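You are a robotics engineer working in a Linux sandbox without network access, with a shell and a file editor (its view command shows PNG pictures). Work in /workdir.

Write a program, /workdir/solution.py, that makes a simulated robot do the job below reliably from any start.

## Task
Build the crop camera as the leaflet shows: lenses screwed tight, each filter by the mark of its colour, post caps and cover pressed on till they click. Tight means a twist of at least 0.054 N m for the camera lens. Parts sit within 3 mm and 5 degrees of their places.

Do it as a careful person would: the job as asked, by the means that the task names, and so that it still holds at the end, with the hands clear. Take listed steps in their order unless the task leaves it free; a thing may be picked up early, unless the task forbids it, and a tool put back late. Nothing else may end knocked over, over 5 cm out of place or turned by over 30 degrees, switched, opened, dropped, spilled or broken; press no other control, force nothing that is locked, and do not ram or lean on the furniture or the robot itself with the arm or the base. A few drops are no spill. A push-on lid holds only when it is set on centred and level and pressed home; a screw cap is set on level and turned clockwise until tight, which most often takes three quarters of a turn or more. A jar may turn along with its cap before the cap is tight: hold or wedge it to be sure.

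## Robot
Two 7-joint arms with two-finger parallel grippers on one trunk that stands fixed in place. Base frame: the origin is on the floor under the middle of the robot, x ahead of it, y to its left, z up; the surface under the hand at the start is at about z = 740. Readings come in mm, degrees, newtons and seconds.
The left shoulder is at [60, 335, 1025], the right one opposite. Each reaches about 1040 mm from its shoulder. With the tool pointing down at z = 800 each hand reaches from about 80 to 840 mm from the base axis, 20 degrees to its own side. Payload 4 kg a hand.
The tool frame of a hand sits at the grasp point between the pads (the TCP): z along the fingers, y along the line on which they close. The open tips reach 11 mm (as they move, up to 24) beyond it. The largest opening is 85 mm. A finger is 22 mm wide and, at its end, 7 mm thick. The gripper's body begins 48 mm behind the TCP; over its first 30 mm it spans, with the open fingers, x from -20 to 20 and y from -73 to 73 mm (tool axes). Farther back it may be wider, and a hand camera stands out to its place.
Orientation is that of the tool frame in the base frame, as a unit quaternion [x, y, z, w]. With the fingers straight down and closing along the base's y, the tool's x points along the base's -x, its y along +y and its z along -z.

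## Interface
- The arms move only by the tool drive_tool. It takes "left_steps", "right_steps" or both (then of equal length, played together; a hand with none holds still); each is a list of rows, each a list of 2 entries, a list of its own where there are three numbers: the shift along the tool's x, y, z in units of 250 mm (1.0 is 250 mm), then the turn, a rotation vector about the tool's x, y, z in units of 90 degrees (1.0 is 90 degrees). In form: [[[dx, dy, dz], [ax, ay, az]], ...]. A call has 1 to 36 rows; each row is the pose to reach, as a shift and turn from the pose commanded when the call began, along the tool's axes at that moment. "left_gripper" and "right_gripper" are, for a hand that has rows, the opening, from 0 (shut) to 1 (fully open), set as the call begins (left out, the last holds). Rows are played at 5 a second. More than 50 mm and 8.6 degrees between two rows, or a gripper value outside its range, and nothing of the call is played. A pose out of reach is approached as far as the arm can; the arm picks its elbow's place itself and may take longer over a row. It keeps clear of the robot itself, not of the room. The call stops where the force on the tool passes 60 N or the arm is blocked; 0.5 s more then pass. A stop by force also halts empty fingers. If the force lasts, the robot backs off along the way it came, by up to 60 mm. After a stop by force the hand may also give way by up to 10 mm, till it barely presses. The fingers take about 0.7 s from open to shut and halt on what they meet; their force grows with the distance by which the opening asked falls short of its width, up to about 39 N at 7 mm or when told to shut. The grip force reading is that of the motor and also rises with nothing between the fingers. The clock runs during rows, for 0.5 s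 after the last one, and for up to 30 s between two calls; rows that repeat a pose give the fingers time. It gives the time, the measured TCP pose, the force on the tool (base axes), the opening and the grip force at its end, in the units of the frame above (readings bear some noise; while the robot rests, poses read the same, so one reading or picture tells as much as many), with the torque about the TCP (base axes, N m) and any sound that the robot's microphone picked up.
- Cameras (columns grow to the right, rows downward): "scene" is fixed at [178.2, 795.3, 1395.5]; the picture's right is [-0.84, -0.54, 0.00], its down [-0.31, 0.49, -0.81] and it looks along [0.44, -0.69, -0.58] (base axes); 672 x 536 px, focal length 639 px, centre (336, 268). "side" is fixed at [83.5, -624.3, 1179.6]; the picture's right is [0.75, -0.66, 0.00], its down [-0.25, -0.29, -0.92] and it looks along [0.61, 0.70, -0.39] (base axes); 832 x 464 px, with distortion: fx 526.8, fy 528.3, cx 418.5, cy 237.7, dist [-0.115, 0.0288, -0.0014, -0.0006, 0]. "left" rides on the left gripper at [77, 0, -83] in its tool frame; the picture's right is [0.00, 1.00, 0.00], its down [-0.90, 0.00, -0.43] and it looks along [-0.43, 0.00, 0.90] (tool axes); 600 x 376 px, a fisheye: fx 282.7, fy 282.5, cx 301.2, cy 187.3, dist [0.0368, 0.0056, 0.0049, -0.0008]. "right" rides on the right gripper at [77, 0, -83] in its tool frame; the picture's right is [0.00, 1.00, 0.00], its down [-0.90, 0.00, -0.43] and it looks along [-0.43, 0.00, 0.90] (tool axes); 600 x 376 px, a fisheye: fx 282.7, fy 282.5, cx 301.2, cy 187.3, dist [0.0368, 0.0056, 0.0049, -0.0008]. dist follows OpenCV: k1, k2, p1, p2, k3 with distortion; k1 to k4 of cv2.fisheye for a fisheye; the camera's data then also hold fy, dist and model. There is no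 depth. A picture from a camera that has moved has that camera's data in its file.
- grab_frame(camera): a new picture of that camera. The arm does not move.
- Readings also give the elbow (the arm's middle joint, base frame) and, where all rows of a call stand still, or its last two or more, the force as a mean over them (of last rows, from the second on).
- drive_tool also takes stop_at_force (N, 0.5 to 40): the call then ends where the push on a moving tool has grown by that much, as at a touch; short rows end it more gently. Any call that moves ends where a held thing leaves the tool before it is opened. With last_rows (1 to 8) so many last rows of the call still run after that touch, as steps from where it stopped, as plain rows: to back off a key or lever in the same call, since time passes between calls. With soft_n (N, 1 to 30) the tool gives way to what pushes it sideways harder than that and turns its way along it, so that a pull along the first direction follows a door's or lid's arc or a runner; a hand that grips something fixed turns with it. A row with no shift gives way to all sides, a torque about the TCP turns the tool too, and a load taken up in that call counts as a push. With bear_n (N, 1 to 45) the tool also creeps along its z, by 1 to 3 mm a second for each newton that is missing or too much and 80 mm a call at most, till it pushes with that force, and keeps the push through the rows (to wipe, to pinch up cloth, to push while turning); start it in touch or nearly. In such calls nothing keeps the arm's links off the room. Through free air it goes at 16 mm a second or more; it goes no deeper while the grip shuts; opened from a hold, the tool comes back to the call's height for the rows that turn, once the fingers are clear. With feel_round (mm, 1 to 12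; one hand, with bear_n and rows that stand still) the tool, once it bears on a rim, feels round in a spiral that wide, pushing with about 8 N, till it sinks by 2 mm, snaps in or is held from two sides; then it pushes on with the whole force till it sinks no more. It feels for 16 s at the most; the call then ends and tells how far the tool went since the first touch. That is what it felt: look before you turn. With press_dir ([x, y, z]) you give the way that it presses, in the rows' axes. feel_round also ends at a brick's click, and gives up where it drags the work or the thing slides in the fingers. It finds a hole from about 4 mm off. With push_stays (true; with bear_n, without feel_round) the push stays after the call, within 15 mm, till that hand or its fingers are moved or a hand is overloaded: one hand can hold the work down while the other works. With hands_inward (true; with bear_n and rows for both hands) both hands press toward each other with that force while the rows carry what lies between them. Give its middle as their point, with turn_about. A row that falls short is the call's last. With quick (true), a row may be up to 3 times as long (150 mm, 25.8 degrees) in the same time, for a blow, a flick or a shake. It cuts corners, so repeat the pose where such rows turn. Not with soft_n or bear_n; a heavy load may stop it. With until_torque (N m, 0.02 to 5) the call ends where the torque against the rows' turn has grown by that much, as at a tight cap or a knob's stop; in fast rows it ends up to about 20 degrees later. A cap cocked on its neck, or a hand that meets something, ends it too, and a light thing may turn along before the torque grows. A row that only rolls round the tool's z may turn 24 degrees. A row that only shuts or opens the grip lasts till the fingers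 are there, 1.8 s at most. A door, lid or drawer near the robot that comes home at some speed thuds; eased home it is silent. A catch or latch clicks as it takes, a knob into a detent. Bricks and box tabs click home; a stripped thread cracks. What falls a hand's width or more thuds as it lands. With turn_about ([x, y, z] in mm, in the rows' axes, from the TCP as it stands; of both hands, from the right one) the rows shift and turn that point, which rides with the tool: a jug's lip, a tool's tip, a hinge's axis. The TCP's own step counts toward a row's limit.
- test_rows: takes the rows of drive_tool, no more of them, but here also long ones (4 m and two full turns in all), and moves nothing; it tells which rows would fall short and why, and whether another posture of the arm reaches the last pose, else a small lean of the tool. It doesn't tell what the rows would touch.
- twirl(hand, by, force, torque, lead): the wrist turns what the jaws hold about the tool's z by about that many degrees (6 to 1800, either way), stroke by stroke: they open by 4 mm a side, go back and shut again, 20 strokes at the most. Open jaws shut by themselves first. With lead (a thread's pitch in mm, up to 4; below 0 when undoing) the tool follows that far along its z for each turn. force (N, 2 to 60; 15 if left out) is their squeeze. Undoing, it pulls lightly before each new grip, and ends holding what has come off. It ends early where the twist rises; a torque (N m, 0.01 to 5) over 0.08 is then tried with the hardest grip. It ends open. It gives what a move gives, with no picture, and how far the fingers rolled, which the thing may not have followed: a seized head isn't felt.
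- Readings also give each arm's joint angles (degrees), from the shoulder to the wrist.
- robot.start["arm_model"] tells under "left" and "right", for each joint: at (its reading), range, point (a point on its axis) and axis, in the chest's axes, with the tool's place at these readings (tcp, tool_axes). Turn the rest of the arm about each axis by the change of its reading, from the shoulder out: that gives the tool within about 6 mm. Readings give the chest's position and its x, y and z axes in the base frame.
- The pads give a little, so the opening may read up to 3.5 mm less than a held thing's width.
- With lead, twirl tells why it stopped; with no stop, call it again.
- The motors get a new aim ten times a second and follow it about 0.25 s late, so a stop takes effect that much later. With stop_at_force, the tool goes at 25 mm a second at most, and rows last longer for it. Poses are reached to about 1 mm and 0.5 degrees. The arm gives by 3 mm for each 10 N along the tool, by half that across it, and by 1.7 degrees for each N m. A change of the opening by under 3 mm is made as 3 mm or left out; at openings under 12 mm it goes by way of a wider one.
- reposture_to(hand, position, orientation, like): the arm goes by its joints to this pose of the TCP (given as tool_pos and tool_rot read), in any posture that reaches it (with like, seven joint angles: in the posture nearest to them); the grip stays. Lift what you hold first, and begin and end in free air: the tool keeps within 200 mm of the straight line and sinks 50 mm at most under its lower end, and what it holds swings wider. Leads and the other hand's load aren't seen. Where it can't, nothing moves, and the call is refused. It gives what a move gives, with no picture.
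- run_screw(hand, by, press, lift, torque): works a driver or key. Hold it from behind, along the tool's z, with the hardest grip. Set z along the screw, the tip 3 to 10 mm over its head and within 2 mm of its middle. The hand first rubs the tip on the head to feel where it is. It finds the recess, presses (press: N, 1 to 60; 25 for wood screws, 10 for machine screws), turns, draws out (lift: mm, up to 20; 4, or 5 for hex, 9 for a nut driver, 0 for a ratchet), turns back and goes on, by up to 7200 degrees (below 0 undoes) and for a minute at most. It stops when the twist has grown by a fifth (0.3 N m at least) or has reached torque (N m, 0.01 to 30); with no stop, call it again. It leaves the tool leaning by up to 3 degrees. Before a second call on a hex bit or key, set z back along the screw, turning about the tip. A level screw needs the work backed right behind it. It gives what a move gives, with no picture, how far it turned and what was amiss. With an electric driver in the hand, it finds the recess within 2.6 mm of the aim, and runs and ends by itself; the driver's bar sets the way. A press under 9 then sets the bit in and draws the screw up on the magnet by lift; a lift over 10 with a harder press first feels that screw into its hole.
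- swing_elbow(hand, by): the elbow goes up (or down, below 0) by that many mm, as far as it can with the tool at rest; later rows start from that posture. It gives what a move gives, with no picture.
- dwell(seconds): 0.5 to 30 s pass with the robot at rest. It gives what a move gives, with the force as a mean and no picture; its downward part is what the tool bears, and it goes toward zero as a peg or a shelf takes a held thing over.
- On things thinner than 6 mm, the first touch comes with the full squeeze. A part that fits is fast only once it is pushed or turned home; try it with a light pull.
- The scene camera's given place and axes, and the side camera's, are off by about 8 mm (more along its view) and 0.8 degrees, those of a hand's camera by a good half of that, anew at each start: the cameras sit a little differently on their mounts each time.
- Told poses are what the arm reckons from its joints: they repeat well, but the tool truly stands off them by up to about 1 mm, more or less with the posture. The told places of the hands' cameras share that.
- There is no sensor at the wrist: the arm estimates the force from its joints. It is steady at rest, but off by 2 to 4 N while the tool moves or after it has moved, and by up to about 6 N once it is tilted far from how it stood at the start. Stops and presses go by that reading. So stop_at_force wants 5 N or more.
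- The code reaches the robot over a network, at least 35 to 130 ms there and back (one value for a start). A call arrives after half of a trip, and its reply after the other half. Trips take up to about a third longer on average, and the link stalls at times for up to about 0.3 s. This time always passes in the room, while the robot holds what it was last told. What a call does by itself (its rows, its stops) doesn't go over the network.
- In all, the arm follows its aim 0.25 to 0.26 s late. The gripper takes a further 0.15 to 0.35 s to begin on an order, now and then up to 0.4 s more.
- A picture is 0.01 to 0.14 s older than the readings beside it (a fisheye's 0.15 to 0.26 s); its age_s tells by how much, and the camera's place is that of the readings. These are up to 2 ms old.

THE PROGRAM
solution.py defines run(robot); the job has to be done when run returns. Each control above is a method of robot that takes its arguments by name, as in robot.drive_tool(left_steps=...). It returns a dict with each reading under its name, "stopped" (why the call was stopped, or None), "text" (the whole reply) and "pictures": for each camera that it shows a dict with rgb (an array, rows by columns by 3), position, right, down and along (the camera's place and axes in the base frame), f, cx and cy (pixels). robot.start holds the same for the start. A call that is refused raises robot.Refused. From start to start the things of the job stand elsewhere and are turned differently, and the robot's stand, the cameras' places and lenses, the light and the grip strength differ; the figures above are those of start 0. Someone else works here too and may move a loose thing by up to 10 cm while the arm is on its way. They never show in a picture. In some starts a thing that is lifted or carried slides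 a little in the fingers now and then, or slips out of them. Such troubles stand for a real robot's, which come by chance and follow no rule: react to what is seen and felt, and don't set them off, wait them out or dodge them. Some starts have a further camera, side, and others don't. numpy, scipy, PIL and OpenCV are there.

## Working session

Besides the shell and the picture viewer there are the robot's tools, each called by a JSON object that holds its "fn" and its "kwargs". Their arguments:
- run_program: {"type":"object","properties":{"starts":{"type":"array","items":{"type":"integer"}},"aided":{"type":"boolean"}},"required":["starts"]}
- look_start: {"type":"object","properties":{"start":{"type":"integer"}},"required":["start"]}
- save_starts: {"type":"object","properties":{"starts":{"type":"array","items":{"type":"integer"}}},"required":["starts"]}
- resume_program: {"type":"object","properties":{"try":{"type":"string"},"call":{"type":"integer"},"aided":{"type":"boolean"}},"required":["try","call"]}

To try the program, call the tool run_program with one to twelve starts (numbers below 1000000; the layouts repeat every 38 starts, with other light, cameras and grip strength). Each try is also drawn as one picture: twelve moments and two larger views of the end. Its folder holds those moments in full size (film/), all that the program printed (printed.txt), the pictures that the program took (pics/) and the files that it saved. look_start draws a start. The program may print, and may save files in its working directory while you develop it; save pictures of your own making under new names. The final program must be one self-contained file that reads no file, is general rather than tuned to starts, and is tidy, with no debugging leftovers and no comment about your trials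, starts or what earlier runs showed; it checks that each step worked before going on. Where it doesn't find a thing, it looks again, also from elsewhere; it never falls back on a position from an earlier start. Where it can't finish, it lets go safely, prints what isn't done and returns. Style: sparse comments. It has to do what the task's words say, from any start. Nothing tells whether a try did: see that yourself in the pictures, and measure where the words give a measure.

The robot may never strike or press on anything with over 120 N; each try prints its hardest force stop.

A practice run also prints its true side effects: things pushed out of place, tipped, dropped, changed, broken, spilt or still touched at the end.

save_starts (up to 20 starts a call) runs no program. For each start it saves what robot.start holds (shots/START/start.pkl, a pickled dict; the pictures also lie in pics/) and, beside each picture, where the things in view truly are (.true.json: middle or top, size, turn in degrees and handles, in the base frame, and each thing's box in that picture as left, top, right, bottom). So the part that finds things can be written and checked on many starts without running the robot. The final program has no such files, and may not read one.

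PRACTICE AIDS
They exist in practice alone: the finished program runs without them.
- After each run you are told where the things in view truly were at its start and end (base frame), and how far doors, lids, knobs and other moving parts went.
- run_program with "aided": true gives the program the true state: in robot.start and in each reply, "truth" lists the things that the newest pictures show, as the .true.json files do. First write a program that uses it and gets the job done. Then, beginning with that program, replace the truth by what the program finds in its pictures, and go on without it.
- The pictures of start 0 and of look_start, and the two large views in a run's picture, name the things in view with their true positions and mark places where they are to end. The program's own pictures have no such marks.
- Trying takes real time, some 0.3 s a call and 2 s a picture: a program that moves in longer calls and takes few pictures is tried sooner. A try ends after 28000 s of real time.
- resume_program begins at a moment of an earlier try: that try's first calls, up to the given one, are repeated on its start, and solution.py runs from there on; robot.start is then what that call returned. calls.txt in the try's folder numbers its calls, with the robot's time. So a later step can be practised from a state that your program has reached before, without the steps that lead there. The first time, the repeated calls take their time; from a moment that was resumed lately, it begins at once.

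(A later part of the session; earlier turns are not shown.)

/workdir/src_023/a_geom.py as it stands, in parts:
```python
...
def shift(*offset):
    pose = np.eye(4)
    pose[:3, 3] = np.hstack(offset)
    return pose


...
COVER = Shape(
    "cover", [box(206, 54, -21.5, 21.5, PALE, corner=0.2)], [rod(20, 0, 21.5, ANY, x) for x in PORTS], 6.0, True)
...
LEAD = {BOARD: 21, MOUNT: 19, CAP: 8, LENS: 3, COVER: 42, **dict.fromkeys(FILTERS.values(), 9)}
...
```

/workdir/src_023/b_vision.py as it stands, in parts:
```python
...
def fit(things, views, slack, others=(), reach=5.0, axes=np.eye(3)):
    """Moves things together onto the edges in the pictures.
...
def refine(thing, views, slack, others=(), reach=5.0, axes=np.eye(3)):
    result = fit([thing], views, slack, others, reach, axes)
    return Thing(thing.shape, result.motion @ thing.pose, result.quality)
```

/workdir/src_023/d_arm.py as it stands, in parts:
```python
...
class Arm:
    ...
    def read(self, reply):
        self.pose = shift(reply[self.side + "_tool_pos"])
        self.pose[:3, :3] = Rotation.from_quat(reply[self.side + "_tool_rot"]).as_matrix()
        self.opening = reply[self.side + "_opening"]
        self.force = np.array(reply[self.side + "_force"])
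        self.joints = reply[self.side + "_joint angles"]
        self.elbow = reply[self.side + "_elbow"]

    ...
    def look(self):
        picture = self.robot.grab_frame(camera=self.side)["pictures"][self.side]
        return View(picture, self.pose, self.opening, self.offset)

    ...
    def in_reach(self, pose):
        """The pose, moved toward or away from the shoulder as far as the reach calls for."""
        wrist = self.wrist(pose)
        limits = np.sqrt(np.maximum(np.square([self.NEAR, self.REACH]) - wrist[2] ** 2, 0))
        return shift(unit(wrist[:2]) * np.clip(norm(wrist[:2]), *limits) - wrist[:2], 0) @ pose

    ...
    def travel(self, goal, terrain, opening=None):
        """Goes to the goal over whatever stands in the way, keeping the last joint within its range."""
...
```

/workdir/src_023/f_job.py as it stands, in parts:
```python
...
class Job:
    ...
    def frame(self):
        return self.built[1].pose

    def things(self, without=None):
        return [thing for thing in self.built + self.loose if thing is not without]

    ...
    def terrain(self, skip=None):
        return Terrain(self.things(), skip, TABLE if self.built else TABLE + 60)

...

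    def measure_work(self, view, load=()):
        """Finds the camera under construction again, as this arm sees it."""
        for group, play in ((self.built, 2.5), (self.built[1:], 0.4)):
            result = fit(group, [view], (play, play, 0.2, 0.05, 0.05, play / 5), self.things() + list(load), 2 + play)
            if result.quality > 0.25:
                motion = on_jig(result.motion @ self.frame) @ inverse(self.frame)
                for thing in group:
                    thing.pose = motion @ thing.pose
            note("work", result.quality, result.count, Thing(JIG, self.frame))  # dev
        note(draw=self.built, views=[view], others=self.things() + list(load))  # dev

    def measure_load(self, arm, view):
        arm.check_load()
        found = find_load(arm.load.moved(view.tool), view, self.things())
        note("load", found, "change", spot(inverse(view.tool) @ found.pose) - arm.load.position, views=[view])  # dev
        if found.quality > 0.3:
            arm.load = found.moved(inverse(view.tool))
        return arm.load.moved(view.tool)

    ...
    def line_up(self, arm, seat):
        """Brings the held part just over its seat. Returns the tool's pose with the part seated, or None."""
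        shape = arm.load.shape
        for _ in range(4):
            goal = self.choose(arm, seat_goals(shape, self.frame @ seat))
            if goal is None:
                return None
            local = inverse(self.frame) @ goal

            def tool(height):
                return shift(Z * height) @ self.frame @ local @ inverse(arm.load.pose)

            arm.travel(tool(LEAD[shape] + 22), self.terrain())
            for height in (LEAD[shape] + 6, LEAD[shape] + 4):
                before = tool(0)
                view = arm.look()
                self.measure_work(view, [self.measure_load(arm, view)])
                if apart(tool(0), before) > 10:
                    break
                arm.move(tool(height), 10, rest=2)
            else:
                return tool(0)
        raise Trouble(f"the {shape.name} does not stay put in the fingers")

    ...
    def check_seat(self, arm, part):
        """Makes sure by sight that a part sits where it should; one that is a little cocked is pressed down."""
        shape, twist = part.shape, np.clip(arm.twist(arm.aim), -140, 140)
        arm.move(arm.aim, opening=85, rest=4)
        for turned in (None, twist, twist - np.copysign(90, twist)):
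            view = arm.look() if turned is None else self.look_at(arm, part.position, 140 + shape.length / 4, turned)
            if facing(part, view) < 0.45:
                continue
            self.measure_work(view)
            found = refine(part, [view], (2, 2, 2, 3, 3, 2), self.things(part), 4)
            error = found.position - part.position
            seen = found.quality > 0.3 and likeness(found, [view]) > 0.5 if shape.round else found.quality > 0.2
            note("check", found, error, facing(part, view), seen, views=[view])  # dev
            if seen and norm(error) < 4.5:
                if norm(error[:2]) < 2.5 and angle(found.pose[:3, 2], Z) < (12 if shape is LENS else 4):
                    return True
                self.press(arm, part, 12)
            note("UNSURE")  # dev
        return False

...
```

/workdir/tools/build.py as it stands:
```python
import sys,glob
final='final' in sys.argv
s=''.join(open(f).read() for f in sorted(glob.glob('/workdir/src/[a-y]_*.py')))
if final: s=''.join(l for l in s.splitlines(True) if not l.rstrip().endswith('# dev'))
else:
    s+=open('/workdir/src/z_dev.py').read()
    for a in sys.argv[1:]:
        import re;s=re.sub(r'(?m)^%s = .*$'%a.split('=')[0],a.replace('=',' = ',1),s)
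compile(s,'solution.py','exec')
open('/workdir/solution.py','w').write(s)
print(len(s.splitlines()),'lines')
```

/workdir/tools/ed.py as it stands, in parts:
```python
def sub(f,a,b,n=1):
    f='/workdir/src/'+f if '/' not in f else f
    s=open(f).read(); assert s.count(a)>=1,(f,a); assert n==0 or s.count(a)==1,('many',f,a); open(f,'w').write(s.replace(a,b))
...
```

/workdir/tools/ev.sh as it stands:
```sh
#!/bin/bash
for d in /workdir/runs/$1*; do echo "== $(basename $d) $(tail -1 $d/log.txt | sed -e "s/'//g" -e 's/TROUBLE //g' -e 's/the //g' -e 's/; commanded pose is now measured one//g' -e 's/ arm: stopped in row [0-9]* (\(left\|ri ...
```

```bash
cd /workdir && export OMP_NUM_THREADS=1 OPENBLAS_NUM_THREADS=1; python3 - <<'E'
exec(open('tools/ed.py').read())
sub('f_job.py','''    def measure_work(self, view, load=()):
        """Finds the camera under construction again, as this arm sees it."""
        for group, play in ((self.built, 2.5), (self.built[1:], 0.4)):
            result = fit(group, [view], (play, play, 0.2, 0.05, 0.05, play / 5), self.things() + list(load), 2 + play)
            if result.quality > 0.25:
''','''    def measure_work(self, view, newcomer=None):
        """Finds the camera under construction again, as this arm sees it; a part on its way in does not count."""
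        settled_parts = [thing for thing in self.built if thing is not newcomer]
        others = self.things(newcomer) + [newcomer] * bool(newcomer)
        for group, play in ((settled_parts, 2.5), (settled_parts[1:], 0.4)):
            result = fit(group, [view], (play, play, 0.2, 0.05, 0.05, play / 5), others, 2 + play)
            if result.quality > 0.25 and result.count > 50:
''')
sub('f_job.py','''                for thing in group:
                    thing.pose = motion @ thing.pose
''','''                for thing in self.built[self.built.index(group[0]):]:
                    thing.pose = motion @ thing.pose
''')
sub('f_job.py','others=self.things() + list(load))  # dev','others=others)  # dev')
sub('f_job.py','''            arm.travel(tool(LEAD[shape] + 22), self.terrain())
            for height in (LEAD[shape] + 6, LEAD[shape] + 4):
                before = tool(0)
                view = arm.look()
                self.measure_work(view, [self.measure_load(arm, view)])
''','''            def measure():
                view = arm.look()
                self.measure_work(view, self.measure_load(arm, view))

            # From right above, the cover hides the work.
            if shape is COVER:
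                arm.travel(arm.in_reach(shift(self.frame[:3, 1] * -70) @ tool(LEAD[shape] + 22)), self.terrain())
                measure()
            arm.travel(tool(LEAD[shape] + 22), self.terrain())
            for height in (LEAD[shape] + 6, LEAD[shape] + 4):
                before = tool(0)
                measure()
''')
sub('f_job.py','''            self.measure_work(view)
            found = refine(part''','''            self.measure_work(view, part)
            found = refine(part''')
E
python3 tools/build.py; python3 tools/lint.py; grep -n "measure_work" src/*.py; cat tools/lint.py | head -30
```

```text
2045 lines
unused import os
unused in _look {'names'}
unused in _collect {'todo'}
unused in attempt {'round_'}
unused in attempt {'round_'}
unused in attempt {'round_'}
src/f_job.py:152:    def measure_work(self, view, newcomer=None):
src/f_job.py:279:                self.measure_work(view, self.measure_load(arm, view))
src/f_job.py:327:            self.measure_work(view, part)
src/f_job.py:462:            self.measure_work(arm.look())
src/f_job.py:501:            self.measure_work(view)
import ast,re,collections
s=open('/workdir/solution.py').read();t=ast.parse(s)
names=collections.Counter(re.findall(r'[A-Za-z_]\w*',s))
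for n in ast.walk(t):
    if isinstance(n,(ast.FunctionDef,ast.ClassDef)) and names[n.name]<2 and n.name not in('run',): print('unused def',n.name)
    if isinstance(n,ast.alias) and names[n.asname or n.name]<2: print('unused import',n.name)
for n in t.body:
    if isinstance(n,ast.Assign):
        for x in ast.walk(n):
            if isinstance(x,ast.Name) and isinstance(x.ctx,ast.Store) and names[x.id]<2: print('unused const',x.id)
for f in ast.walk(t):
    if isinstance(f,ast.FunctionDef):
        loads={x.id for x in ast.walk(f) if isinstance(x,ast.Name) and isinstance(x.ctx,ast.Load)}
        st={x.id for x in ast.walk(f) if isinstance(x,ast.Name) and isinstance(x.ctx,ast.Store)}|{a.arg for a in f.args.args}
        u=st-loads-{'_','self'}
        if u: print('unused in',f.name,u)
```

{"fn": "run_program", "kwargs": {"starts": [2000,2001,2002,2003,2004,2005,2006,2007,2008,2009,2010,2011], "aided": true}}

```text
start 2000: the program ran to its end; ended at 984 s after 521 calls; force stops 0; side effects: none; picture: runs/025_start2000/film.png
truly, at the start (base frame, mm): four-sensor board middle [564.0, 231.0, 753.0], turned -101.0 degrees; lens mount middle [789.0, 165.0, 745.0], turned -68.0 degrees; band filter middle [603.0, -359.0, 746.0], turned -95.0 degrees; band filter middle [543.0, -130.0, 746.0], turned -154.0 degrees; band filter middle [374.0, -205.0, 746.0], turned -145.0 degrees; band filter middle [465.0, -277.0, 746.0], turned -23.0 degrees; camera lens middle [645.0, -145.0, 749.0], turned -13.0 degrees; camera lens middle [660.0, -252.0, 754.0], turned -90.0 degrees; camera lens middle [660.0, -297.0, 754.0], turned -90.0 degrees; camera lens middle [729.0, -293.0, 749.0], turned 20.0 degrees; post cap middle [546.0, -73.0,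 747.0], turned 67.0 degrees; post cap middle [544.0, 17.0, 747.0], turned -134.0 degrees; camera cover middle [798.0, -190.0, 762.0], turned -92.0 degrees; camera back middle [660.0, 0.0, 767.0], turned -90.0 degrees
truly, at the end (base frame, mm): four-sensor board middle [660.0, 0.0, 770.0], turned -90.0 degrees; lens mount middle [661.0, 0.0, 772.0], turned -90.0 degrees; band filter middle [661.0, 58.0, 791.0], turned -65.0 degrees; band filter middle [661.0, 20.0, 791.0], turned -143.0 degrees; band filter middle [661.0, -19.0, 791.0], turned 158.0 degrees; band filter middle [660.0, -56.0, 791.0], turned -2.0 degrees; camera lens middle [661.0, -57.0, 782.0], turned -77.0 degrees; camera lens middle [661.0, 19.0, 782.0], turned -68.0 degrees; camera lens middle [661.0, 57.0, 782.0], turned -58.0 degrees; camera lens middle [661.0, -19.0, 782.0], turned -87.0 degrees; post cap middle [660.0, -86.0, 784.0], turned 46.0 degrees; post cap middle [660.0, 86.0, 784.0], turned -125.0 degrees; camera cover middle [660.0, 0.0, 779.0], turned -90.0 degrees

start 2001: the program ran to its end; ended at 972 s after 526 calls; force stops 0; side effects: none; picture: runs/025_start2001/film.png
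truly, at the start (base frame, mm): four-sensor board middle [515.0, 301.0, 748.0], turned 10.0 degrees; lens mount middle [730.0, 369.0, 752.0], turned -2.0 degrees; band filter middle [493.0, -293.0, 746.0], turned 127.0 degrees; band filter middle [477.0, -197.0, 746.0], turned 124.0 degrees; band filter middle [424.0, -293.0, 746.0], turned 99.0 degrees; band filter middle [563.0, -233.0, 746.0], turned 36.0 degrees; camera lens middle [722.0, -175.0, 749.0], turned -129.0 degrees; camera lens middle [660.0, -253.0, 754.0], turned -90.0 degrees; camera lens middle [628.0, -297.0, 749.0], turned 55.0 degrees; camera lens middle [660.0, -343.0, 754.0], turned -90.0 degrees; post cap middle [466.0, -5.0, 747.0], turned -96.0 degrees; post cap middle [597.0, -15.0, 747.0], turned 50.0 degrees; camera cover middle [781.0, -314.0, 762.0], turned -59.0 degrees; camera back middle [660.0, 0.0, 767.0], turned -90.0 degrees
truly, at the end (base frame, mm): four-sensor board middle [660.0, 0.0, 770.0], turned -90.0 degrees; lens mount middle [661.0, 0.0, 772.0], turned -90.0 degrees; band filter middle [661.0, 56.0, 791.0], turned 27.0 degrees; band filter middle [660.0, 19.0, 791.0], turned 133.0 degrees; band filter middle [660.0, -19.0, 791.0], turned 178.0 degrees; band filter middle [660.0, -58.0, 791.0], turned -5.0 degrees; camera lens middle [660.0, -19.0, 782.0], turned -73.0 degrees; camera lens middle [661.0, 19.0, 782.0], turned -77.0 degrees; camera lens middle [660.0, -57.0, 782.0], turned -77.0 degrees; camera lens middle [661.0, 57.0, 782.0], turned -78.0 degrees; post cap middle [660.0, -86.0, 784.0], turned -103.0 degrees; post cap middle [660.0, 86.0, 784.0], turned 60.0 degrees; camera cover middle [660.0, 0.0, 779.0], turned 90.0 degrees

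start 2002: the program ran to its end; ended at 916 s after 497 calls; force stops 0; side effects: none; picture: runs/025_start2002/film.png
truly, at the start (base frame, mm): four-sensor board middle [404.0, 259.0, 745.0], turned -32.0 degrees; lens mount middle [810.0, 446.0, 745.0], turned 100.0 degrees; band filter middle [397.0, -221.0, 746.0], turned -43.0 degrees; band filter middle [532.0, 0.0, 746.0], turned -178.0 degrees; band filter middle [448.0, -254.0, 746.0], turned 6.0 degrees; band filter middle [438.0, -71.0, 746.0], turned -81.0 degrees; camera lens middle [596.0, -53.0, 749.0], turned -147.0 degrees; camera lens middle [610.0, -152.0, 754.0], turned -90.0 degrees; camera lens middle [574.0, -218.0, 749.0], turned -64.0 degrees; camera lens middle [575.0, -259.0, 749.0], turned -49.0 degrees; post cap middle [499.0, 140.0, 747.0], turned 76.0 degrees; post cap middle [543.0, 130.0, 747.0], turned 115.0 degrees; camera cover middle [707.0, -246.0, 762.0], turned 87.0 degrees; camera back middle [610.0, 100.0, 767.0], turned -90.0 degrees; camera leaflet middle [885.0, 105.0, 873.0], turned -81.0 degrees
truly, at the end (base frame, mm): four-sensor board middle [610.0, 100.0, 770.0], turned -90.0 degrees; lens mount middle [610.0, 99.0, 772.0], turned 90.0 degrees; band filter middle [610.0, 156.0, 791.0], turned 7.0 degrees; band filter middle [610.0, 119.0, 791.0], turned -148.0 degrees; band filter middle [610.0, 81.0, 791.0], turned 36.0 degrees; band filter middle [610.0, 42.0, 791.0], turned -91.0 degrees; camera lens middle [610.0, 42.0, 782.0], turned 57.0 degrees; camera lens middle [610.0, 156.0, 782.0], turned -78.0 degrees; camera lens middle [610.0, 118.0, 782.0], turned -79.0 degrees; camera lens middle [610.0, 80.0, 782.0], turned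 -70.0 degrees; post cap middle [610.0, 186.0, 784.0], turned 85.0 degrees; post cap middle [610.0, 14.0, 784.0], turned 107.0 degrees; camera cover middle [610.0, 100.0, 779.0], turned 90.0 degrees

start 2003: the program ran to its end; ended at 1044 s after 556 calls; force stops 0; side effects: none; picture: runs/025_start2003/film.png
truly, at the start (base frame, mm): four-sensor board middle [738.0, 133.0, 745.0], turned -63.0 degrees; lens mount middle [445.0, 174.0, 745.0], turned 71.0 degrees; band filter middle [532.0, -266.0, 746.0], turned -121.0 degrees; band filter middle [440.0, -40.0, 746.0], turned 116.0 degrees; band filter middle [486.0, -304.0, 746.0], turned 90.0 degrees; band filter middle [405.0, -126.0, 746.0], turned -84.0 degrees; camera lens middle [610.0, -158.0, 754.0], turned -90.0 degrees; camera lens middle [610.0, -203.0, 754.0], turned -90.0 degrees; camera lens middle [610.0, -248.0, 754.0], turned -90.0 degrees; camera lens middle [508.0, -349.0, 749.0], turned -10.0 degrees; post cap middle [531.0, 57.0, 747.0], turned 58.0 degrees; post cap middle [542.0, -216.0, 747.0], turned -82.0 degrees; camera cover middle [719.0, -236.0, 762.0], turned 73.0 degrees; camera back middle [610.0, 50.0, 767.0], turned -90.0 degrees
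truly, at the end (base frame, mm): four-sensor board middle [611.0, 50.0, 770.0], turned -90.0 degrees; lens mount middle [610.0, 50.0, 772.0], turned 90.0 degrees; band filter middle [610.0, 107.0, 791.0], turned -50.0 degrees; band filter middle [610.0, 70.0, 791.0], turned 66.0 degrees; band filter middle [610.0, 32.0, 791.0], turned 147.0 degrees; band filter middle [610.0, -6.0, 791.0], turned -64.0 degrees; camera lens middle [610.0, 31.0, 782.0], turned -78.0 degrees; camera lens middle [610.0, 69.0, 782.0], turned -69.0 degrees; camera lens middle [610.0, 107.0, 782.0], turned -60.0 degrees; camera lens middle [610.0, -7.0, 782.0], turned 118.0 degrees; post cap middle [610.0, 136.0, 784.0], turned 60.0 degrees; post cap middle [610.0, -36.0, 784.0], turned -72.0 degrees; camera cover middle [610.0, 50.0, 779.0], turned 90.0 degrees

start 2004: the program ran to its end; ended at 1000 s after 542 calls; force stops 0; side effects: none; picture: runs/025_start2004/film.png
truly, at the start (base frame, mm): four-sensor board middle [508.0, 311.0, 753.0], turned -48.0 degrees; lens mount middle [757.0, 275.0, 745.0], turned 79.0 degrees; band filter middle [358.0, -265.0, 746.0], turned -174.0 degrees; band filter middle [392.0, -148.0, 746.0], turned 30.0 degrees; band filter middle [540.0, -258.0, 746.0], turned 49.0 degrees; band filter middle [531.0, -131.0, 746.0], turned -33.0 degrees; camera lens middle [641.0, -146.0, 749.0], turned -24.0 degrees; camera lens middle [642.0, -202.0, 749.0], turned 20.0 degrees; camera lens middle [679.0, -260.0, 749.0], turned -69.0 degrees; camera lens middle [581.0, -341.0, 749.0], turned -128.0 degrees; post cap middle [493.0, 146.0, 747.0], turned -153.0 degrees; post cap middle [547.0, -52.0, 747.0], turned 11.0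 degrees; camera cover middle [773.0, -241.0, 762.0], turned 103.0 degrees; camera back middle [610.0, 50.0, 767.0], turned -90.0 degrees; camera leaflet middle [910.0, 104.0, 873.0], turned -92.0 degrees
truly, at the end (base frame, mm): four-sensor board middle [611.0, 50.0, 770.0], turned -90.0 degrees; lens mount middle [611.0, 50.0, 772.0], turned 90.0 degrees; band filter middle [611.0, 106.0, 791.0], turned 105.0 degrees; band filter middle [611.0, 69.0, 791.0], turned 39.0 degrees; band filter middle [611.0, 30.0, 791.0], turned 69.0 degrees; band filter middle [611.0, -7.0, 791.0], turned 4.0 degrees; camera lens middle [611.0, 31.0, 782.0], turned -75.0 degrees; camera lens middle [611.0, -7.0, 782.0], turned -99.0 degrees; camera lens middle [611.0, 107.0, 782.0], turned -80.0 degrees; camera lens middle [611.0, 69.0, 782.0], turned 118.0 degrees; post cap middle [610.0, 135.0, 784.0], turned -153.0 degrees; post cap middle [610.0, -37.0, 784.0], turned 10.0 degrees; camera cover middle [610.0, 49.0, 779.0], turned -90.0 degrees

start 2005: the program ran to its end; ended at 973 s after 511 calls; force stops 0; side effects: none; picture: runs/025_start2005/film.png
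truly, at the start (base frame, mm): four-sensor board middle [457.0, 175.0, 745.0], turned 127.0 degrees; lens mount middle [516.0, 404.0, 745.0], turned -81.0 degrees; band filter middle [599.0, -138.0, 746.0], turned 125.0 degrees; band filter middle [446.0, -76.0, 746.0], turned -33.0 degrees; band filter middle [576.0, -304.0, 746.0], turned -102.0 degrees; band filter middle [505.0, -165.0, 746.0], turned -100.0 degrees; camera lens middle [627.0, -51.0, 749.0], turned -71.0 degrees; camera lens middle [782.0, 6.0, 749.0], turned -89.0 degrees; camera lens middle [627.0, -209.0, 749.0], turned -64.0 degrees; camera lens middle [660.0, -243.0, 754.0], turned -90.0 degrees; post cap middle [494.0, 58.0, 747.0], turned 4.0 degrees; post cap middle [533.0, 41.0, 747.0], turned 88.0 degrees; camera cover middle [775.0, -196.0, 762.0], turned -107.0 degrees; camera back middle [660.0, 100.0, 767.0], turned -90.0 degrees
truly, at the end (base frame, mm): four-sensor board middle [660.0, 99.0, 770.0], turned -90.0 degrees; lens mount middle [660.0, 99.0, 772.0], turned -90.0 degrees; band filter middle [660.0, 156.0, 791.0], turned 156.0 degrees; band filter middle [661.0, 118.0, 791.0], turned 7.0 degrees; band filter middle [660.0, 80.0, 791.0], turned 17.0 degrees; band filter middle [660.0, 41.0, 791.0], turned -94.0 degrees; camera lens middle [660.0, 80.0, 782.0], turned -136.0 degrees; camera lens middle [660.0, 118.0, 782.0], turned -139.0 degrees; camera lens middle [660.0, 42.0, 782.0], turned -165.0 degrees; camera lens middle [661.0, 156.0, 782.0], turned 100.0 degrees; post cap middle [660.0, 185.0, 784.0], turned 24.0 degrees; post cap middle [660.0, 13.0, 784.0], turned 95.0 degrees; camera cover middle [660.0, 99.0, 779.0], turned -90.0 degrees

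start 2006: the program ran to its end; ended at 973 s after 518 calls; force stops 0; side effects: none; picture: runs/025_start2006/film.png
truly, at the start (base frame, mm): four-sensor board middle [574.0, 289.0, 756.0], turned 93.0 degrees; lens mount middle [666.0, 414.0, 757.0], turned 96.0 degrees; band filter middle [542.0, -317.0, 746.0], turned -101.0 degrees; band filter middle [464.0, -114.0, 746.0], turned -57.0 degrees; band filter middle [565.0, -365.0, 746.0], turned -112.0 degrees; band filter middle [465.0, -212.0, 746.0], turned -51.0 degrees; camera lens middle [709.0, -20.0, 749.0], turned 119.0 degrees; camera lens middle [581.0, -195.0, 749.0], turned -173.0 degrees; camera lens middle [643.0, -279.0, 749.0], turned -116.0 degrees; camera lens middle [646.0, -348.0, 749.0], turned 99.0 degrees; post cap middle [527.0, 21.0, 747.0], turned 89.0 degrees; post cap middle [461.0, 59.0, 747.0], turned 129.0 degrees; camera cover middle [817.0, -195.0, 762.0], turned -80.0 degrees; camera back middle [610.0, 50.0, 767.0], turned -90.0 degrees
truly, at the end (base frame, mm): four-sensor board middle [610.0, 50.0, 770.0], turned -90.0 degrees; lens mount middle [610.0, 50.0, 772.0], turned -90.0 degrees; band filter middle [610.0, 107.0, 791.0], turned -52.0 degrees; band filter middle [610.0, 69.0, 791.0], turned -107.0 degrees; band filter middle [610.0, 30.0, 791.0], turned -78.0 degrees; band filter middle [610.0, -8.0, 791.0], turned -72.0 degrees; camera lens middle [610.0, 69.0, 782.0], turned 161.0 degrees; camera lens middle [610.0, 31.0, 782.0], turned -78.0 degrees; camera lens middle [610.0, -7.0, 782.0], turned -125.0 degrees; camera lens middle [610.0, 107.0, 782.0], turned -78.0 degrees; post cap middle [610.0, -36.0, 784.0], turned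 80.0 degrees; post cap middle [610.0, 136.0, 784.0], turned 140.0 degrees; camera cover middle [610.0, 50.0, 779.0], turned -90.0 degrees

start 2007: the program ran to its end; ended at 1073 s after 557 calls; force stops 0; side effects: none; picture: runs/025_start2007/film.png
truly, at the start (base frame, mm): four-sensor board middle [696.0, 224.0, 749.0], turned -167.0 degrees; lens mount middle [421.0, 215.0, 745.0], turned 159.0 degrees; band filter middle [433.0, -318.0, 746.0], turned -116.0 degrees; band filter middle [533.0, -214.0, 746.0], turned 33.0 degrees; band filter middle [553.0, -404.0, 746.0], turned 123.0 degrees; band filter middle [527.0, -341.0, 746.0], turned -139.0 degrees; camera lens middle [760.0, -166.0, 749.0], turned 159.0 degrees; camera lens middle [660.0, -303.0, 754.0], turned -90.0 degrees; camera lens middle [739.0, -248.0, 749.0], turned -15.0 degrees; camera lens middle [764.0, -312.0, 749.0], turned 35.0 degrees; post cap middle [577.0, -68.0, 747.0], turned 40.0 degrees; post cap middle [513.0, -159.0, 747.0], turned 41.0 degrees; camera cover middle [896.0, -304.0, 762.0], turned -116.0 degrees; camera back middle [660.0, -50.0, 767.0], turned -90.0 degrees
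truly, at the end (base frame, mm): four-sensor board middle [661.0, -51.0, 770.0], turned -90.0 degrees; lens mount middle [661.0, -51.0, 772.0], turned -90.0 degrees; band filter middle [661.0, 7.0, 791.0], turned -85.0 degrees; band filter middle [661.0, -32.0, 791.0], turned 85.0 degrees; band filter middle [661.0, -70.0, 791.0], turned 153.0 degrees; band filter middle [661.0, -108.0, 791.0], turned -158.0 degrees; camera lens middle [661.0, -108.0, 782.0], turned -99.0 degrees; camera lens middle [661.0, 6.0, 782.0], turned -58.0 degrees; camera lens middle [661.0, -70.0, 782.0], turned -79.0 degrees; camera lens middle [661.0, -32.0, 782.0], turned -89.0 degrees; post cap middle [660.0, -136.0, 784.0], turned 30.0 degrees; post cap middle [660.0, 36.0, 784.0], turned 41.0 degrees; camera cover middle [660.0, -50.0, 779.0], turned -90.0 degrees

start 2008: the program ran to its end; ended at 995 s after 529 calls; force stops 0; side effects: none; picture: runs/025_start2008/film.png
truly, at the start (base frame, mm): four-sensor board middle [536.0, 103.0, 745.0], turned 81.0 degrees; lens mount middle [739.0, 245.0, 753.0], turned -23.0 degrees; band filter middle [558.0, -363.0, 746.0], turned -20.0 degrees; band filter middle [538.0, -181.0, 746.0], turned -43.0 degrees; band filter middle [607.0, -452.0, 746.0], turned -33.0 degrees; band filter middle [542.0, -278.0, 746.0], turned -45.0 degrees; camera lens middle [668.0, -181.0, 749.0], turned 132.0 degrees; camera lens middle [710.0, -253.0, 754.0], turned -90.0 degrees; camera lens middle [710.0, -298.0, 754.0], turned -90.0 degrees; camera lens middle [765.0, -311.0, 749.0], turned -113.0 degrees; post cap middle [606.0, 45.0, 747.0], turned 30.0 degrees; post cap middle [623.0, -99.0, 747.0], turned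 136.0 degrees; camera cover middle [824.0, -109.0, 762.0], turned -71.0 degrees; camera back middle [710.0, 0.0, 767.0], turned -90.0 degrees
truly, at the end (base frame, mm): four-sensor board middle [710.0, -1.0, 770.0], turned -90.0 degrees; lens mount middle [710.0, -1.0, 772.0], turned -90.0 degrees; band filter middle [710.0, 56.0, 791.0], turned 172.0 degrees; band filter middle [710.0, 18.0, 791.0], turned -44.0 degrees; band filter middle [710.0, -20.0, 791.0], turned 27.0 degrees; band filter middle [710.0, -59.0, 791.0], turned -26.0 degrees; camera lens middle [710.0, -20.0, 782.0], turned -86.0 degrees; camera lens middle [710.0, 18.0, 782.0], turned 28.0 degrees; camera lens middle [710.0, 56.0, 782.0], turned -98.0 degrees; camera lens middle [710.0, -58.0, 782.0], turned -101.0 degrees; post cap middle [710.0, 85.0, 784.0], turned 41.0 degrees; post cap middle [710.0, -87.0, 784.0], turned 136.0 degrees; camera cover middle [710.0, -1.0, 779.0], turned -90.0 degrees

start 2009: the program ran to its end; ended at 959 s after 510 calls; force stops 0; side effects: none; picture: runs/025_start2009/film.png
truly, at the start (base frame, mm): four-sensor board middle [741.0, 350.0, 757.0], turned 124.0 degrees; lens mount middle [685.0, 153.0, 745.0], turned 0.0 degrees; band filter middle [508.0, -226.0, 746.0], turned 88.0 degrees; band filter middle [604.0, -116.0, 746.0], turned 57.0 degrees; band filter middle [562.0, -396.0, 746.0], turned -54.0 degrees; band filter middle [557.0, -274.0, 746.0], turned -78.0 degrees; camera lens middle [603.0, -171.0, 749.0], turned 171.0 degrees; camera lens middle [710.0, -253.0, 754.0], turned -90.0 degrees; camera lens middle [710.0, -298.0, 754.0], turned -90.0 degrees; camera lens middle [710.0, -343.0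, 754.0], turned -90.0 degrees; post cap middle [625.0, -12.0, 747.0], turned -4.0 degrees; post cap middle [609.0, 21.0, 747.0], turned 66.0 degrees; camera cover middle [911.0, -234.0, 762.0], turned 159.0 degrees; camera back middle [710.0, 0.0, 767.0], turned -90.0 degrees; camera leaflet middle [934.0, 75.0, 873.0], turned -91.0 degrees
truly, at the end (base frame, mm): four-sensor board middle [710.0, 0.0, 770.0], turned -90.0 degrees; lens mount middle [709.0, 1.0, 772.0], turned -90.0 degrees; band filter middle [709.0, 57.0, 791.0], turned 37.0 degrees; band filter middle [709.0, 20.0, 791.0], turned 79.0 degrees; band filter middle [709.0, -18.0, 791.0], turned -3.0 degrees; band filter middle [709.0, -56.0, 791.0], turned -68.0 degrees; camera lens middle [709.0, -56.0, 782.0], turned -89.0 degrees; camera lens middle [709.0, -18.0, 782.0], turned -176.0 degrees; camera lens middle [709.0, 58.0, 782.0], turned -48.0 degrees; camera lens middle [709.0, 20.0, 782.0], turned 43.0 degrees; post cap middle [710.0, -86.0, 784.0], turned -15.0 degrees; post cap middle [710.0, 86.0, 784.0], turned 77.0 degrees; camera cover middle [710.0, 0.0, 779.0], turned -90.0 degrees

start 2010: the program ran to its end; ended at 932 s after 516 calls; force stops 0; side effects: none; picture: runs/025_start2010/film.png
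truly, at the start (base frame, mm): four-sensor board middle [515.0, 378.0, 753.0], turned 116.0 degrees; lens mount middle [732.0, 320.0, 745.0], turned -73.0 degrees; band filter middle [355.0, -151.0, 746.0], turned -100.0 degrees; band filter middle [427.0, -22.0, 746.0], turned 67.0 degrees; band filter middle [469.0, -341.0, 746.0], turned 77.0 degrees; band filter middle [442.0, -120.0, 746.0], turned -21.0 degrees; camera lens middle [642.0, -96.0, 749.0], turned -17.0 degrees; camera lens middle [561.0, -109.0, 749.0], turned -125.0 degrees; camera lens middle [642.0, -213.0, 749.0], turned 125.0 degrees; camera lens middle [548.0, -196.0, 749.0], turned -132.0 degrees; post cap middle [490.0, 166.0, 747.0], turned 96.0 degrees; post cap middle [520.0, -33.0, 747.0], turned 96.0 degrees; camera cover middle [777.0, -169.0, 762.0], turned -138.0 degrees; camera back middle [610.0, 100.0, 767.0], turned -90.0 degrees
truly, at the end (base frame, mm): four-sensor board middle [611.0, 100.0, 770.0], turned -90.0 degrees; lens mount middle [610.0, 100.0, 772.0], turned -90.0 degrees; band filter middle [610.0, 156.0, 791.0], turned -91.0 degrees; band filter middle [610.0, 119.0, 791.0], turned 97.0 degrees; band filter middle [611.0, 80.0, 791.0], turned 117.0 degrees; band filter middle [611.0, 43.0, 791.0], turned -61.0 degrees; camera lens middle [611.0, 81.0, 782.0], turned 168.0 degrees; camera lens middle [610.0, 119.0, 782.0], turned -139.0 degrees; camera lens middle [611.0, 43.0, 782.0], turned -75.0 degrees; camera lens middle [610.0, 157.0, 782.0], turned -76.0 degrees; post cap middle [610.0, 186.0, 784.0], turned 106.0 degrees; post cap middle [610.0, 14.0, 784.0], turned 106.0 degrees; camera cover middle [610.0, 100.0, 779.0], turned -90.0 degrees

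start 2011: the program ran to its end; ended at 911 s after 486 calls; force stops 0; side effects: none; picture: runs/025_start2011/film.png
truly, at the start (base frame, mm): four-sensor board middle [602.0, 305.0, 749.0], turned -16.0 degrees; lens mount middle [620.0, 64.0, 749.0], turned 104.0 degrees; band filter middle [635.0, -266.0, 746.0], turned -138.0 degrees; band filter middle [631.0, -96.0, 746.0], turned 117.0 degrees; band filter middle [631.0, -345.0, 746.0], turned 117.0 degrees; band filter middle [489.0, -190.0, 746.0], turned -179.0 degrees; camera lens middle [693.0, -151.0, 749.0], turned -136.0 degrees; camera lens middle [710.0, -253.0, 754.0], turned -90.0 degrees; camera lens middle [710.0, -298.0, 754.0], turned -90.0 degrees; camera lens middle [710.0, -343.0, 754.0], turned -90.0 degrees; post cap middle [596.0, 48.0, 747.0], turned -164.0 degrees; post cap middle [500.0, 133.0, 747.0], turned 4.0 degrees; camera cover middle [816.0, -266.0, 762.0], turned -76.0 degrees; camera back middle [710.0, 0.0, 767.0], turned -90.0 degrees
truly, at the end (base frame, mm): four-sensor board middle [710.0, 0.0, 770.0], turned -90.0 degrees; lens mount middle [710.0, 0.0, 772.0], turned -90.0 degrees; band filter middle [711.0, 57.0, 791.0], turned 92.0 degrees; band filter middle [711.0, 19.0, 791.0], turned 176.0 degrees; band filter middle [711.0, -20.0, 791.0], turned -163.0 degrees; band filter middle [710.0, -57.0, 791.0], turned -169.0 degrees; camera lens middle [710.0, -57.0, 782.0], turned -100.0 degrees; camera lens middle [711.0, 19.0, 782.0], turned -177.0 degrees; camera lens middle [711.0, 57.0, 782.0], turned -119.0 degrees; camera lens middle [710.0, -19.0, 782.0], turned -19.0 degrees; post cap middle [710.0, -86.0, 784.0], turned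 176.0 degrees; post cap middle [710.0, 86.0, 784.0], turned 4.0 degrees; camera cover middle [710.0, 0.0, 779.0], turned -90.0 degrees
```

```bash
cd /workdir; tools/ev.sh 025 600; python3 - <<'E'
import glob,re
for f in sorted(glob.glob('/workdir/runs/025_*/log.txt')):
    L=open(f).read().split('\n')
    idx=[i for i,l in enumerate(L) if 'check <cover' in l]
    if not idx: continue
    i=idx[0]
    ws=[l.split('<')[0].strip()[5:]+'('+l.split('ERR ')[1].split(',0.0')[0].split(',-0.0')[0]+')' for l in L[i-28:i] if l.strip().startswith('work') and 'ERR' in l]
    dn=[l.strip() for l in L[i-12:i] if l.strip().startswith(('down','felt'))]
    print(f.split('/')[3][9:14],' '.join(ws[-8::2]),dn,L[i].split('> ')[1][:17], len(idx))
E
grep -h "marks" runs/025_*/log.txt | cut -c1-160
```

```text
== 025_start2000 sim 984 cpu 74 elbow 1021 [#61 left: held thing left tool, #333 DETOUR lens, #401 green filter is not where it was]
== 025_start2001 sim 972 cpu 76 elbow 1054 [#64 DETOUR lens mount, #281 DETOUR lens, #355 DETOUR lens]
== 025_start2002 sim 916 cpu 66 elbow 1114 [#315 DETOUR lens, #464 UNSURE]
== 025_start2003 sim 1044 cpu 105 elbow 1130 [#35 board is not where it was, #328 DETOUR lens, #349 UNSURE, #351 UNSURE, #353 UNSURE, #357 lens does not sit in its place, #375 DETOUR lens]
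== 025_start2004 sim 1000 cpu 76 elbow 1003 [#274 DETOUR lens, #348 DETOUR lens, #492 UNSURE]
== 025_start2005 sim 973 cpu 68 elbow 936 [#256 DETOUR lens, #329 DETOUR lens]
== 025_start2006 sim 973 cpu 85 elbow 1028 [#276 DETOUR lens, #350 DETOUR lens]
== 025_start2007 sim 1073 cpu 71 elbow 997 [#36 left: held thing left tool, #78 left: held thing left tool, #351 DETOUR lens, #488 yellow filter is not found]
== 025_start2008 sim 995 cpu 73 elbow 997 [#263 DETOUR lens, #337 DETOUR lens]
== 025_start2009 sim 959 cpu 60 elbow 1036 [#465 cover is not found]
== 025_start2010 sim 932 cpu 72 elbow 954 [#35 board is not where it was, #269 DETOUR lens, #344 DETOUR lens]
== 025_start2011 sim 911 cpu 59 elbow 1106 [#315 DETOUR lens]
2000 0.59 249(-0.5,0.4) 0.70 34(-0.6,0.4) 0.70 48(-0.6,0.4) 0.76 109(-0.5,0.6) ['down -0.31'] 0.06,-0.17,-0.20  1
2001 0.57 385(-0.2,-1.3) 0.00 0(-0.3,-1.3) 0.00 0(-0.3,-1.3) 0.71 129(-0.2,-1.3) ['down -0.34'] 0.11,-0.06,-0.41  1
2002 0.63 331(0.2,-0.4) 0.00 0(0.1,-0.4) 0.00 0(0.1,-0.4) 0.67 98(0.4,0.1) ['down 0.49'] 0.02,-0.41,0.24 0 1
2003 0.58 368(1.2,0.3) 0.00 0(1.2,0.4) 0.00 0(1.2,0.4) 0.71 98(0.9,0.5) ['down -0.12'] 0.51,0.14,0.04 0. 1
2004 0.66 430(1.0,0.2) 0.00 0(1.1,0.2) 0.00 0(1.1,0.2) 0.74 92(0.3,-1.7) ['down 0.13'] -0.85,0.59,0.33 0 1
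2005 0.64 348(1.6,-1.5) 0.00 0(1.6,-1.6) 0.00 0(1.6,-1.6) 0.61 88(1.5,-0.1) ['down 0.50'] 0.20,-1.37,0.67 0 1
2006 0.67 206(0.2,-1.6) 0.62 29(0.2,-1.6) 0.66 34(0.2,-1.6) 0.72 89(0.0,-0.5) ['down 0.36'] 0.98,0.01,0.06 0. 1
2007 0.68 504(1.4,-0.1) 0.66 31(1.4,-0.1) 0.71 52(1.3,0.3) 0.80 144(1.1) ['down -0.13'] 0.17,0.33,-0.10 0 1
2008 0.53 287(-0.3,0.9) 0.53 171(0.0,0.9) 0.47 138(0.1,1.1) 0.76 111(-0.1,0.8) ['down -0.48'] 0.22,-0.09,-0.55  1
2009 0.58 309(-0.9,1.0) 0.00 0(-1.0,1.1) 0.46 41(-1.0,1.1) 0.76 98(-1.1,0.4) ['down 0.04'] 0.40,0.34,0.48 0. 1
2010 0.63 400(0.5,-0.6) 0.00 0(0.5,-0.6) 0.00 0(0.5,-0.6) 0.73 94(0.2,-0.1) ['down 0.26'] 0.23,-0.43,0.34 0 1
2011 0.66 311(0.5,-0.3) 0.00 0(0.4,-0.4) 0.64 23(0.4,-0.4) 0.75 91(0.1,0.7) ['down -0.39'] 0.16,-0.26,0.44 0 1
    marks [[1.0, 0.0, 0.0, 0.0], [0.0, 1.0, 0.0, 0.0], [0.0, 0.0, 1.0, 0.0], [0.0, 0.0, 0.0, 1.0]] (0, 1, 2, 3) 
    marks [[1.0, 0.0, 0.0, 0.0], [0.0, 1.0, 0.0, 0.0], [0.0, 0.0, 1.0, 0.0], [0.0, 0.0, 0.0, 1.0]] (0, 1, 2, 3) 
    marks [[1.0, 0.0, 0.0, 0.0], [0.0, 1.0, 0.0, 0.0], [0.0, 0.0, 1.0, 0.0], [0.0, 0.0, 0.0, 1.0]] (0, 1, 2, 3) 
    marks [[1.0, 0.0, 0.0, 0.0], [0.0, 1.0, 0.0, 0.0], [0.0, 0.0, 1.0, 0.0], [0.0, 0.0, 0.0, 1.0]] (0, 1, 2, 3) 
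    marks [[1.0, 0.0, 0.0, 0.0], [0.0, 1.0, 0.0, 0.0], [0.0, 0.0, 1.0, 0.0], [0.0, 0.0, 0.0, 1.0]] (0, 1, 2, 3) 
    marks [[1.0, 0.0, 0.0, 0.0], [0.0, 1.0, 0.0, 0.0], [0.0, 0.0, 1.0, 0.0], [0.0, 0.0, 0.0, 1.0]] (0, 1, 2, 3) 
    marks [[1.0, 0.0, 0.0, 0.0], [0.0, 1.0, 0.0, 0.0], [0.0, 0.0, 1.0, 0.0], [0.0, 0.0, 0.0, 1.0]] (0, 1, 2, 3) 
    marks [[1.0, 0.0, 0.0, 0.0], [0.0, 1.0, 0.0, 0.0], [0.0, 0.0, 1.0, 0.0], [0.0, 0.0, 0.0, 1.0]] (0, 1, 2, 3) 
    marks [[1.0, 0.0, 0.0, 0.0], [0.0, 1.0, 0.0, 0.0], [0.0, 0.0, 1.0, 0.0], [0.0, 0.0, 0.0, 1.0]] (0, 1, 2, 3) 
    marks [[1.0, 0.0, 0.0, 0.0], [0.0, 1.0, 0.0, 0.0], [0.0, 0.0, 1.0, 0.0], [0.0, 0.0, 0.0, 1.0]] (0, 1, 2, 3) 
    marks [[1.0, 0.0, 0.0, 0.0], [0.0, 1.0, 0.0, 0.0], [0.0, 0.0, 1.0, 0.0], [0.0, 0.0, 0.0, 1.0]] (0, 1, 2, 3) 
    marks [[1.0, 0.0, 0.0, 0.0], [0.0, 1.0, 0.0, 0.0], [0.0, 0.0, 1.0, 0.0], [0.0, 0.0, 0.0, 1.0]] (0, 1, 2, 3) 
```

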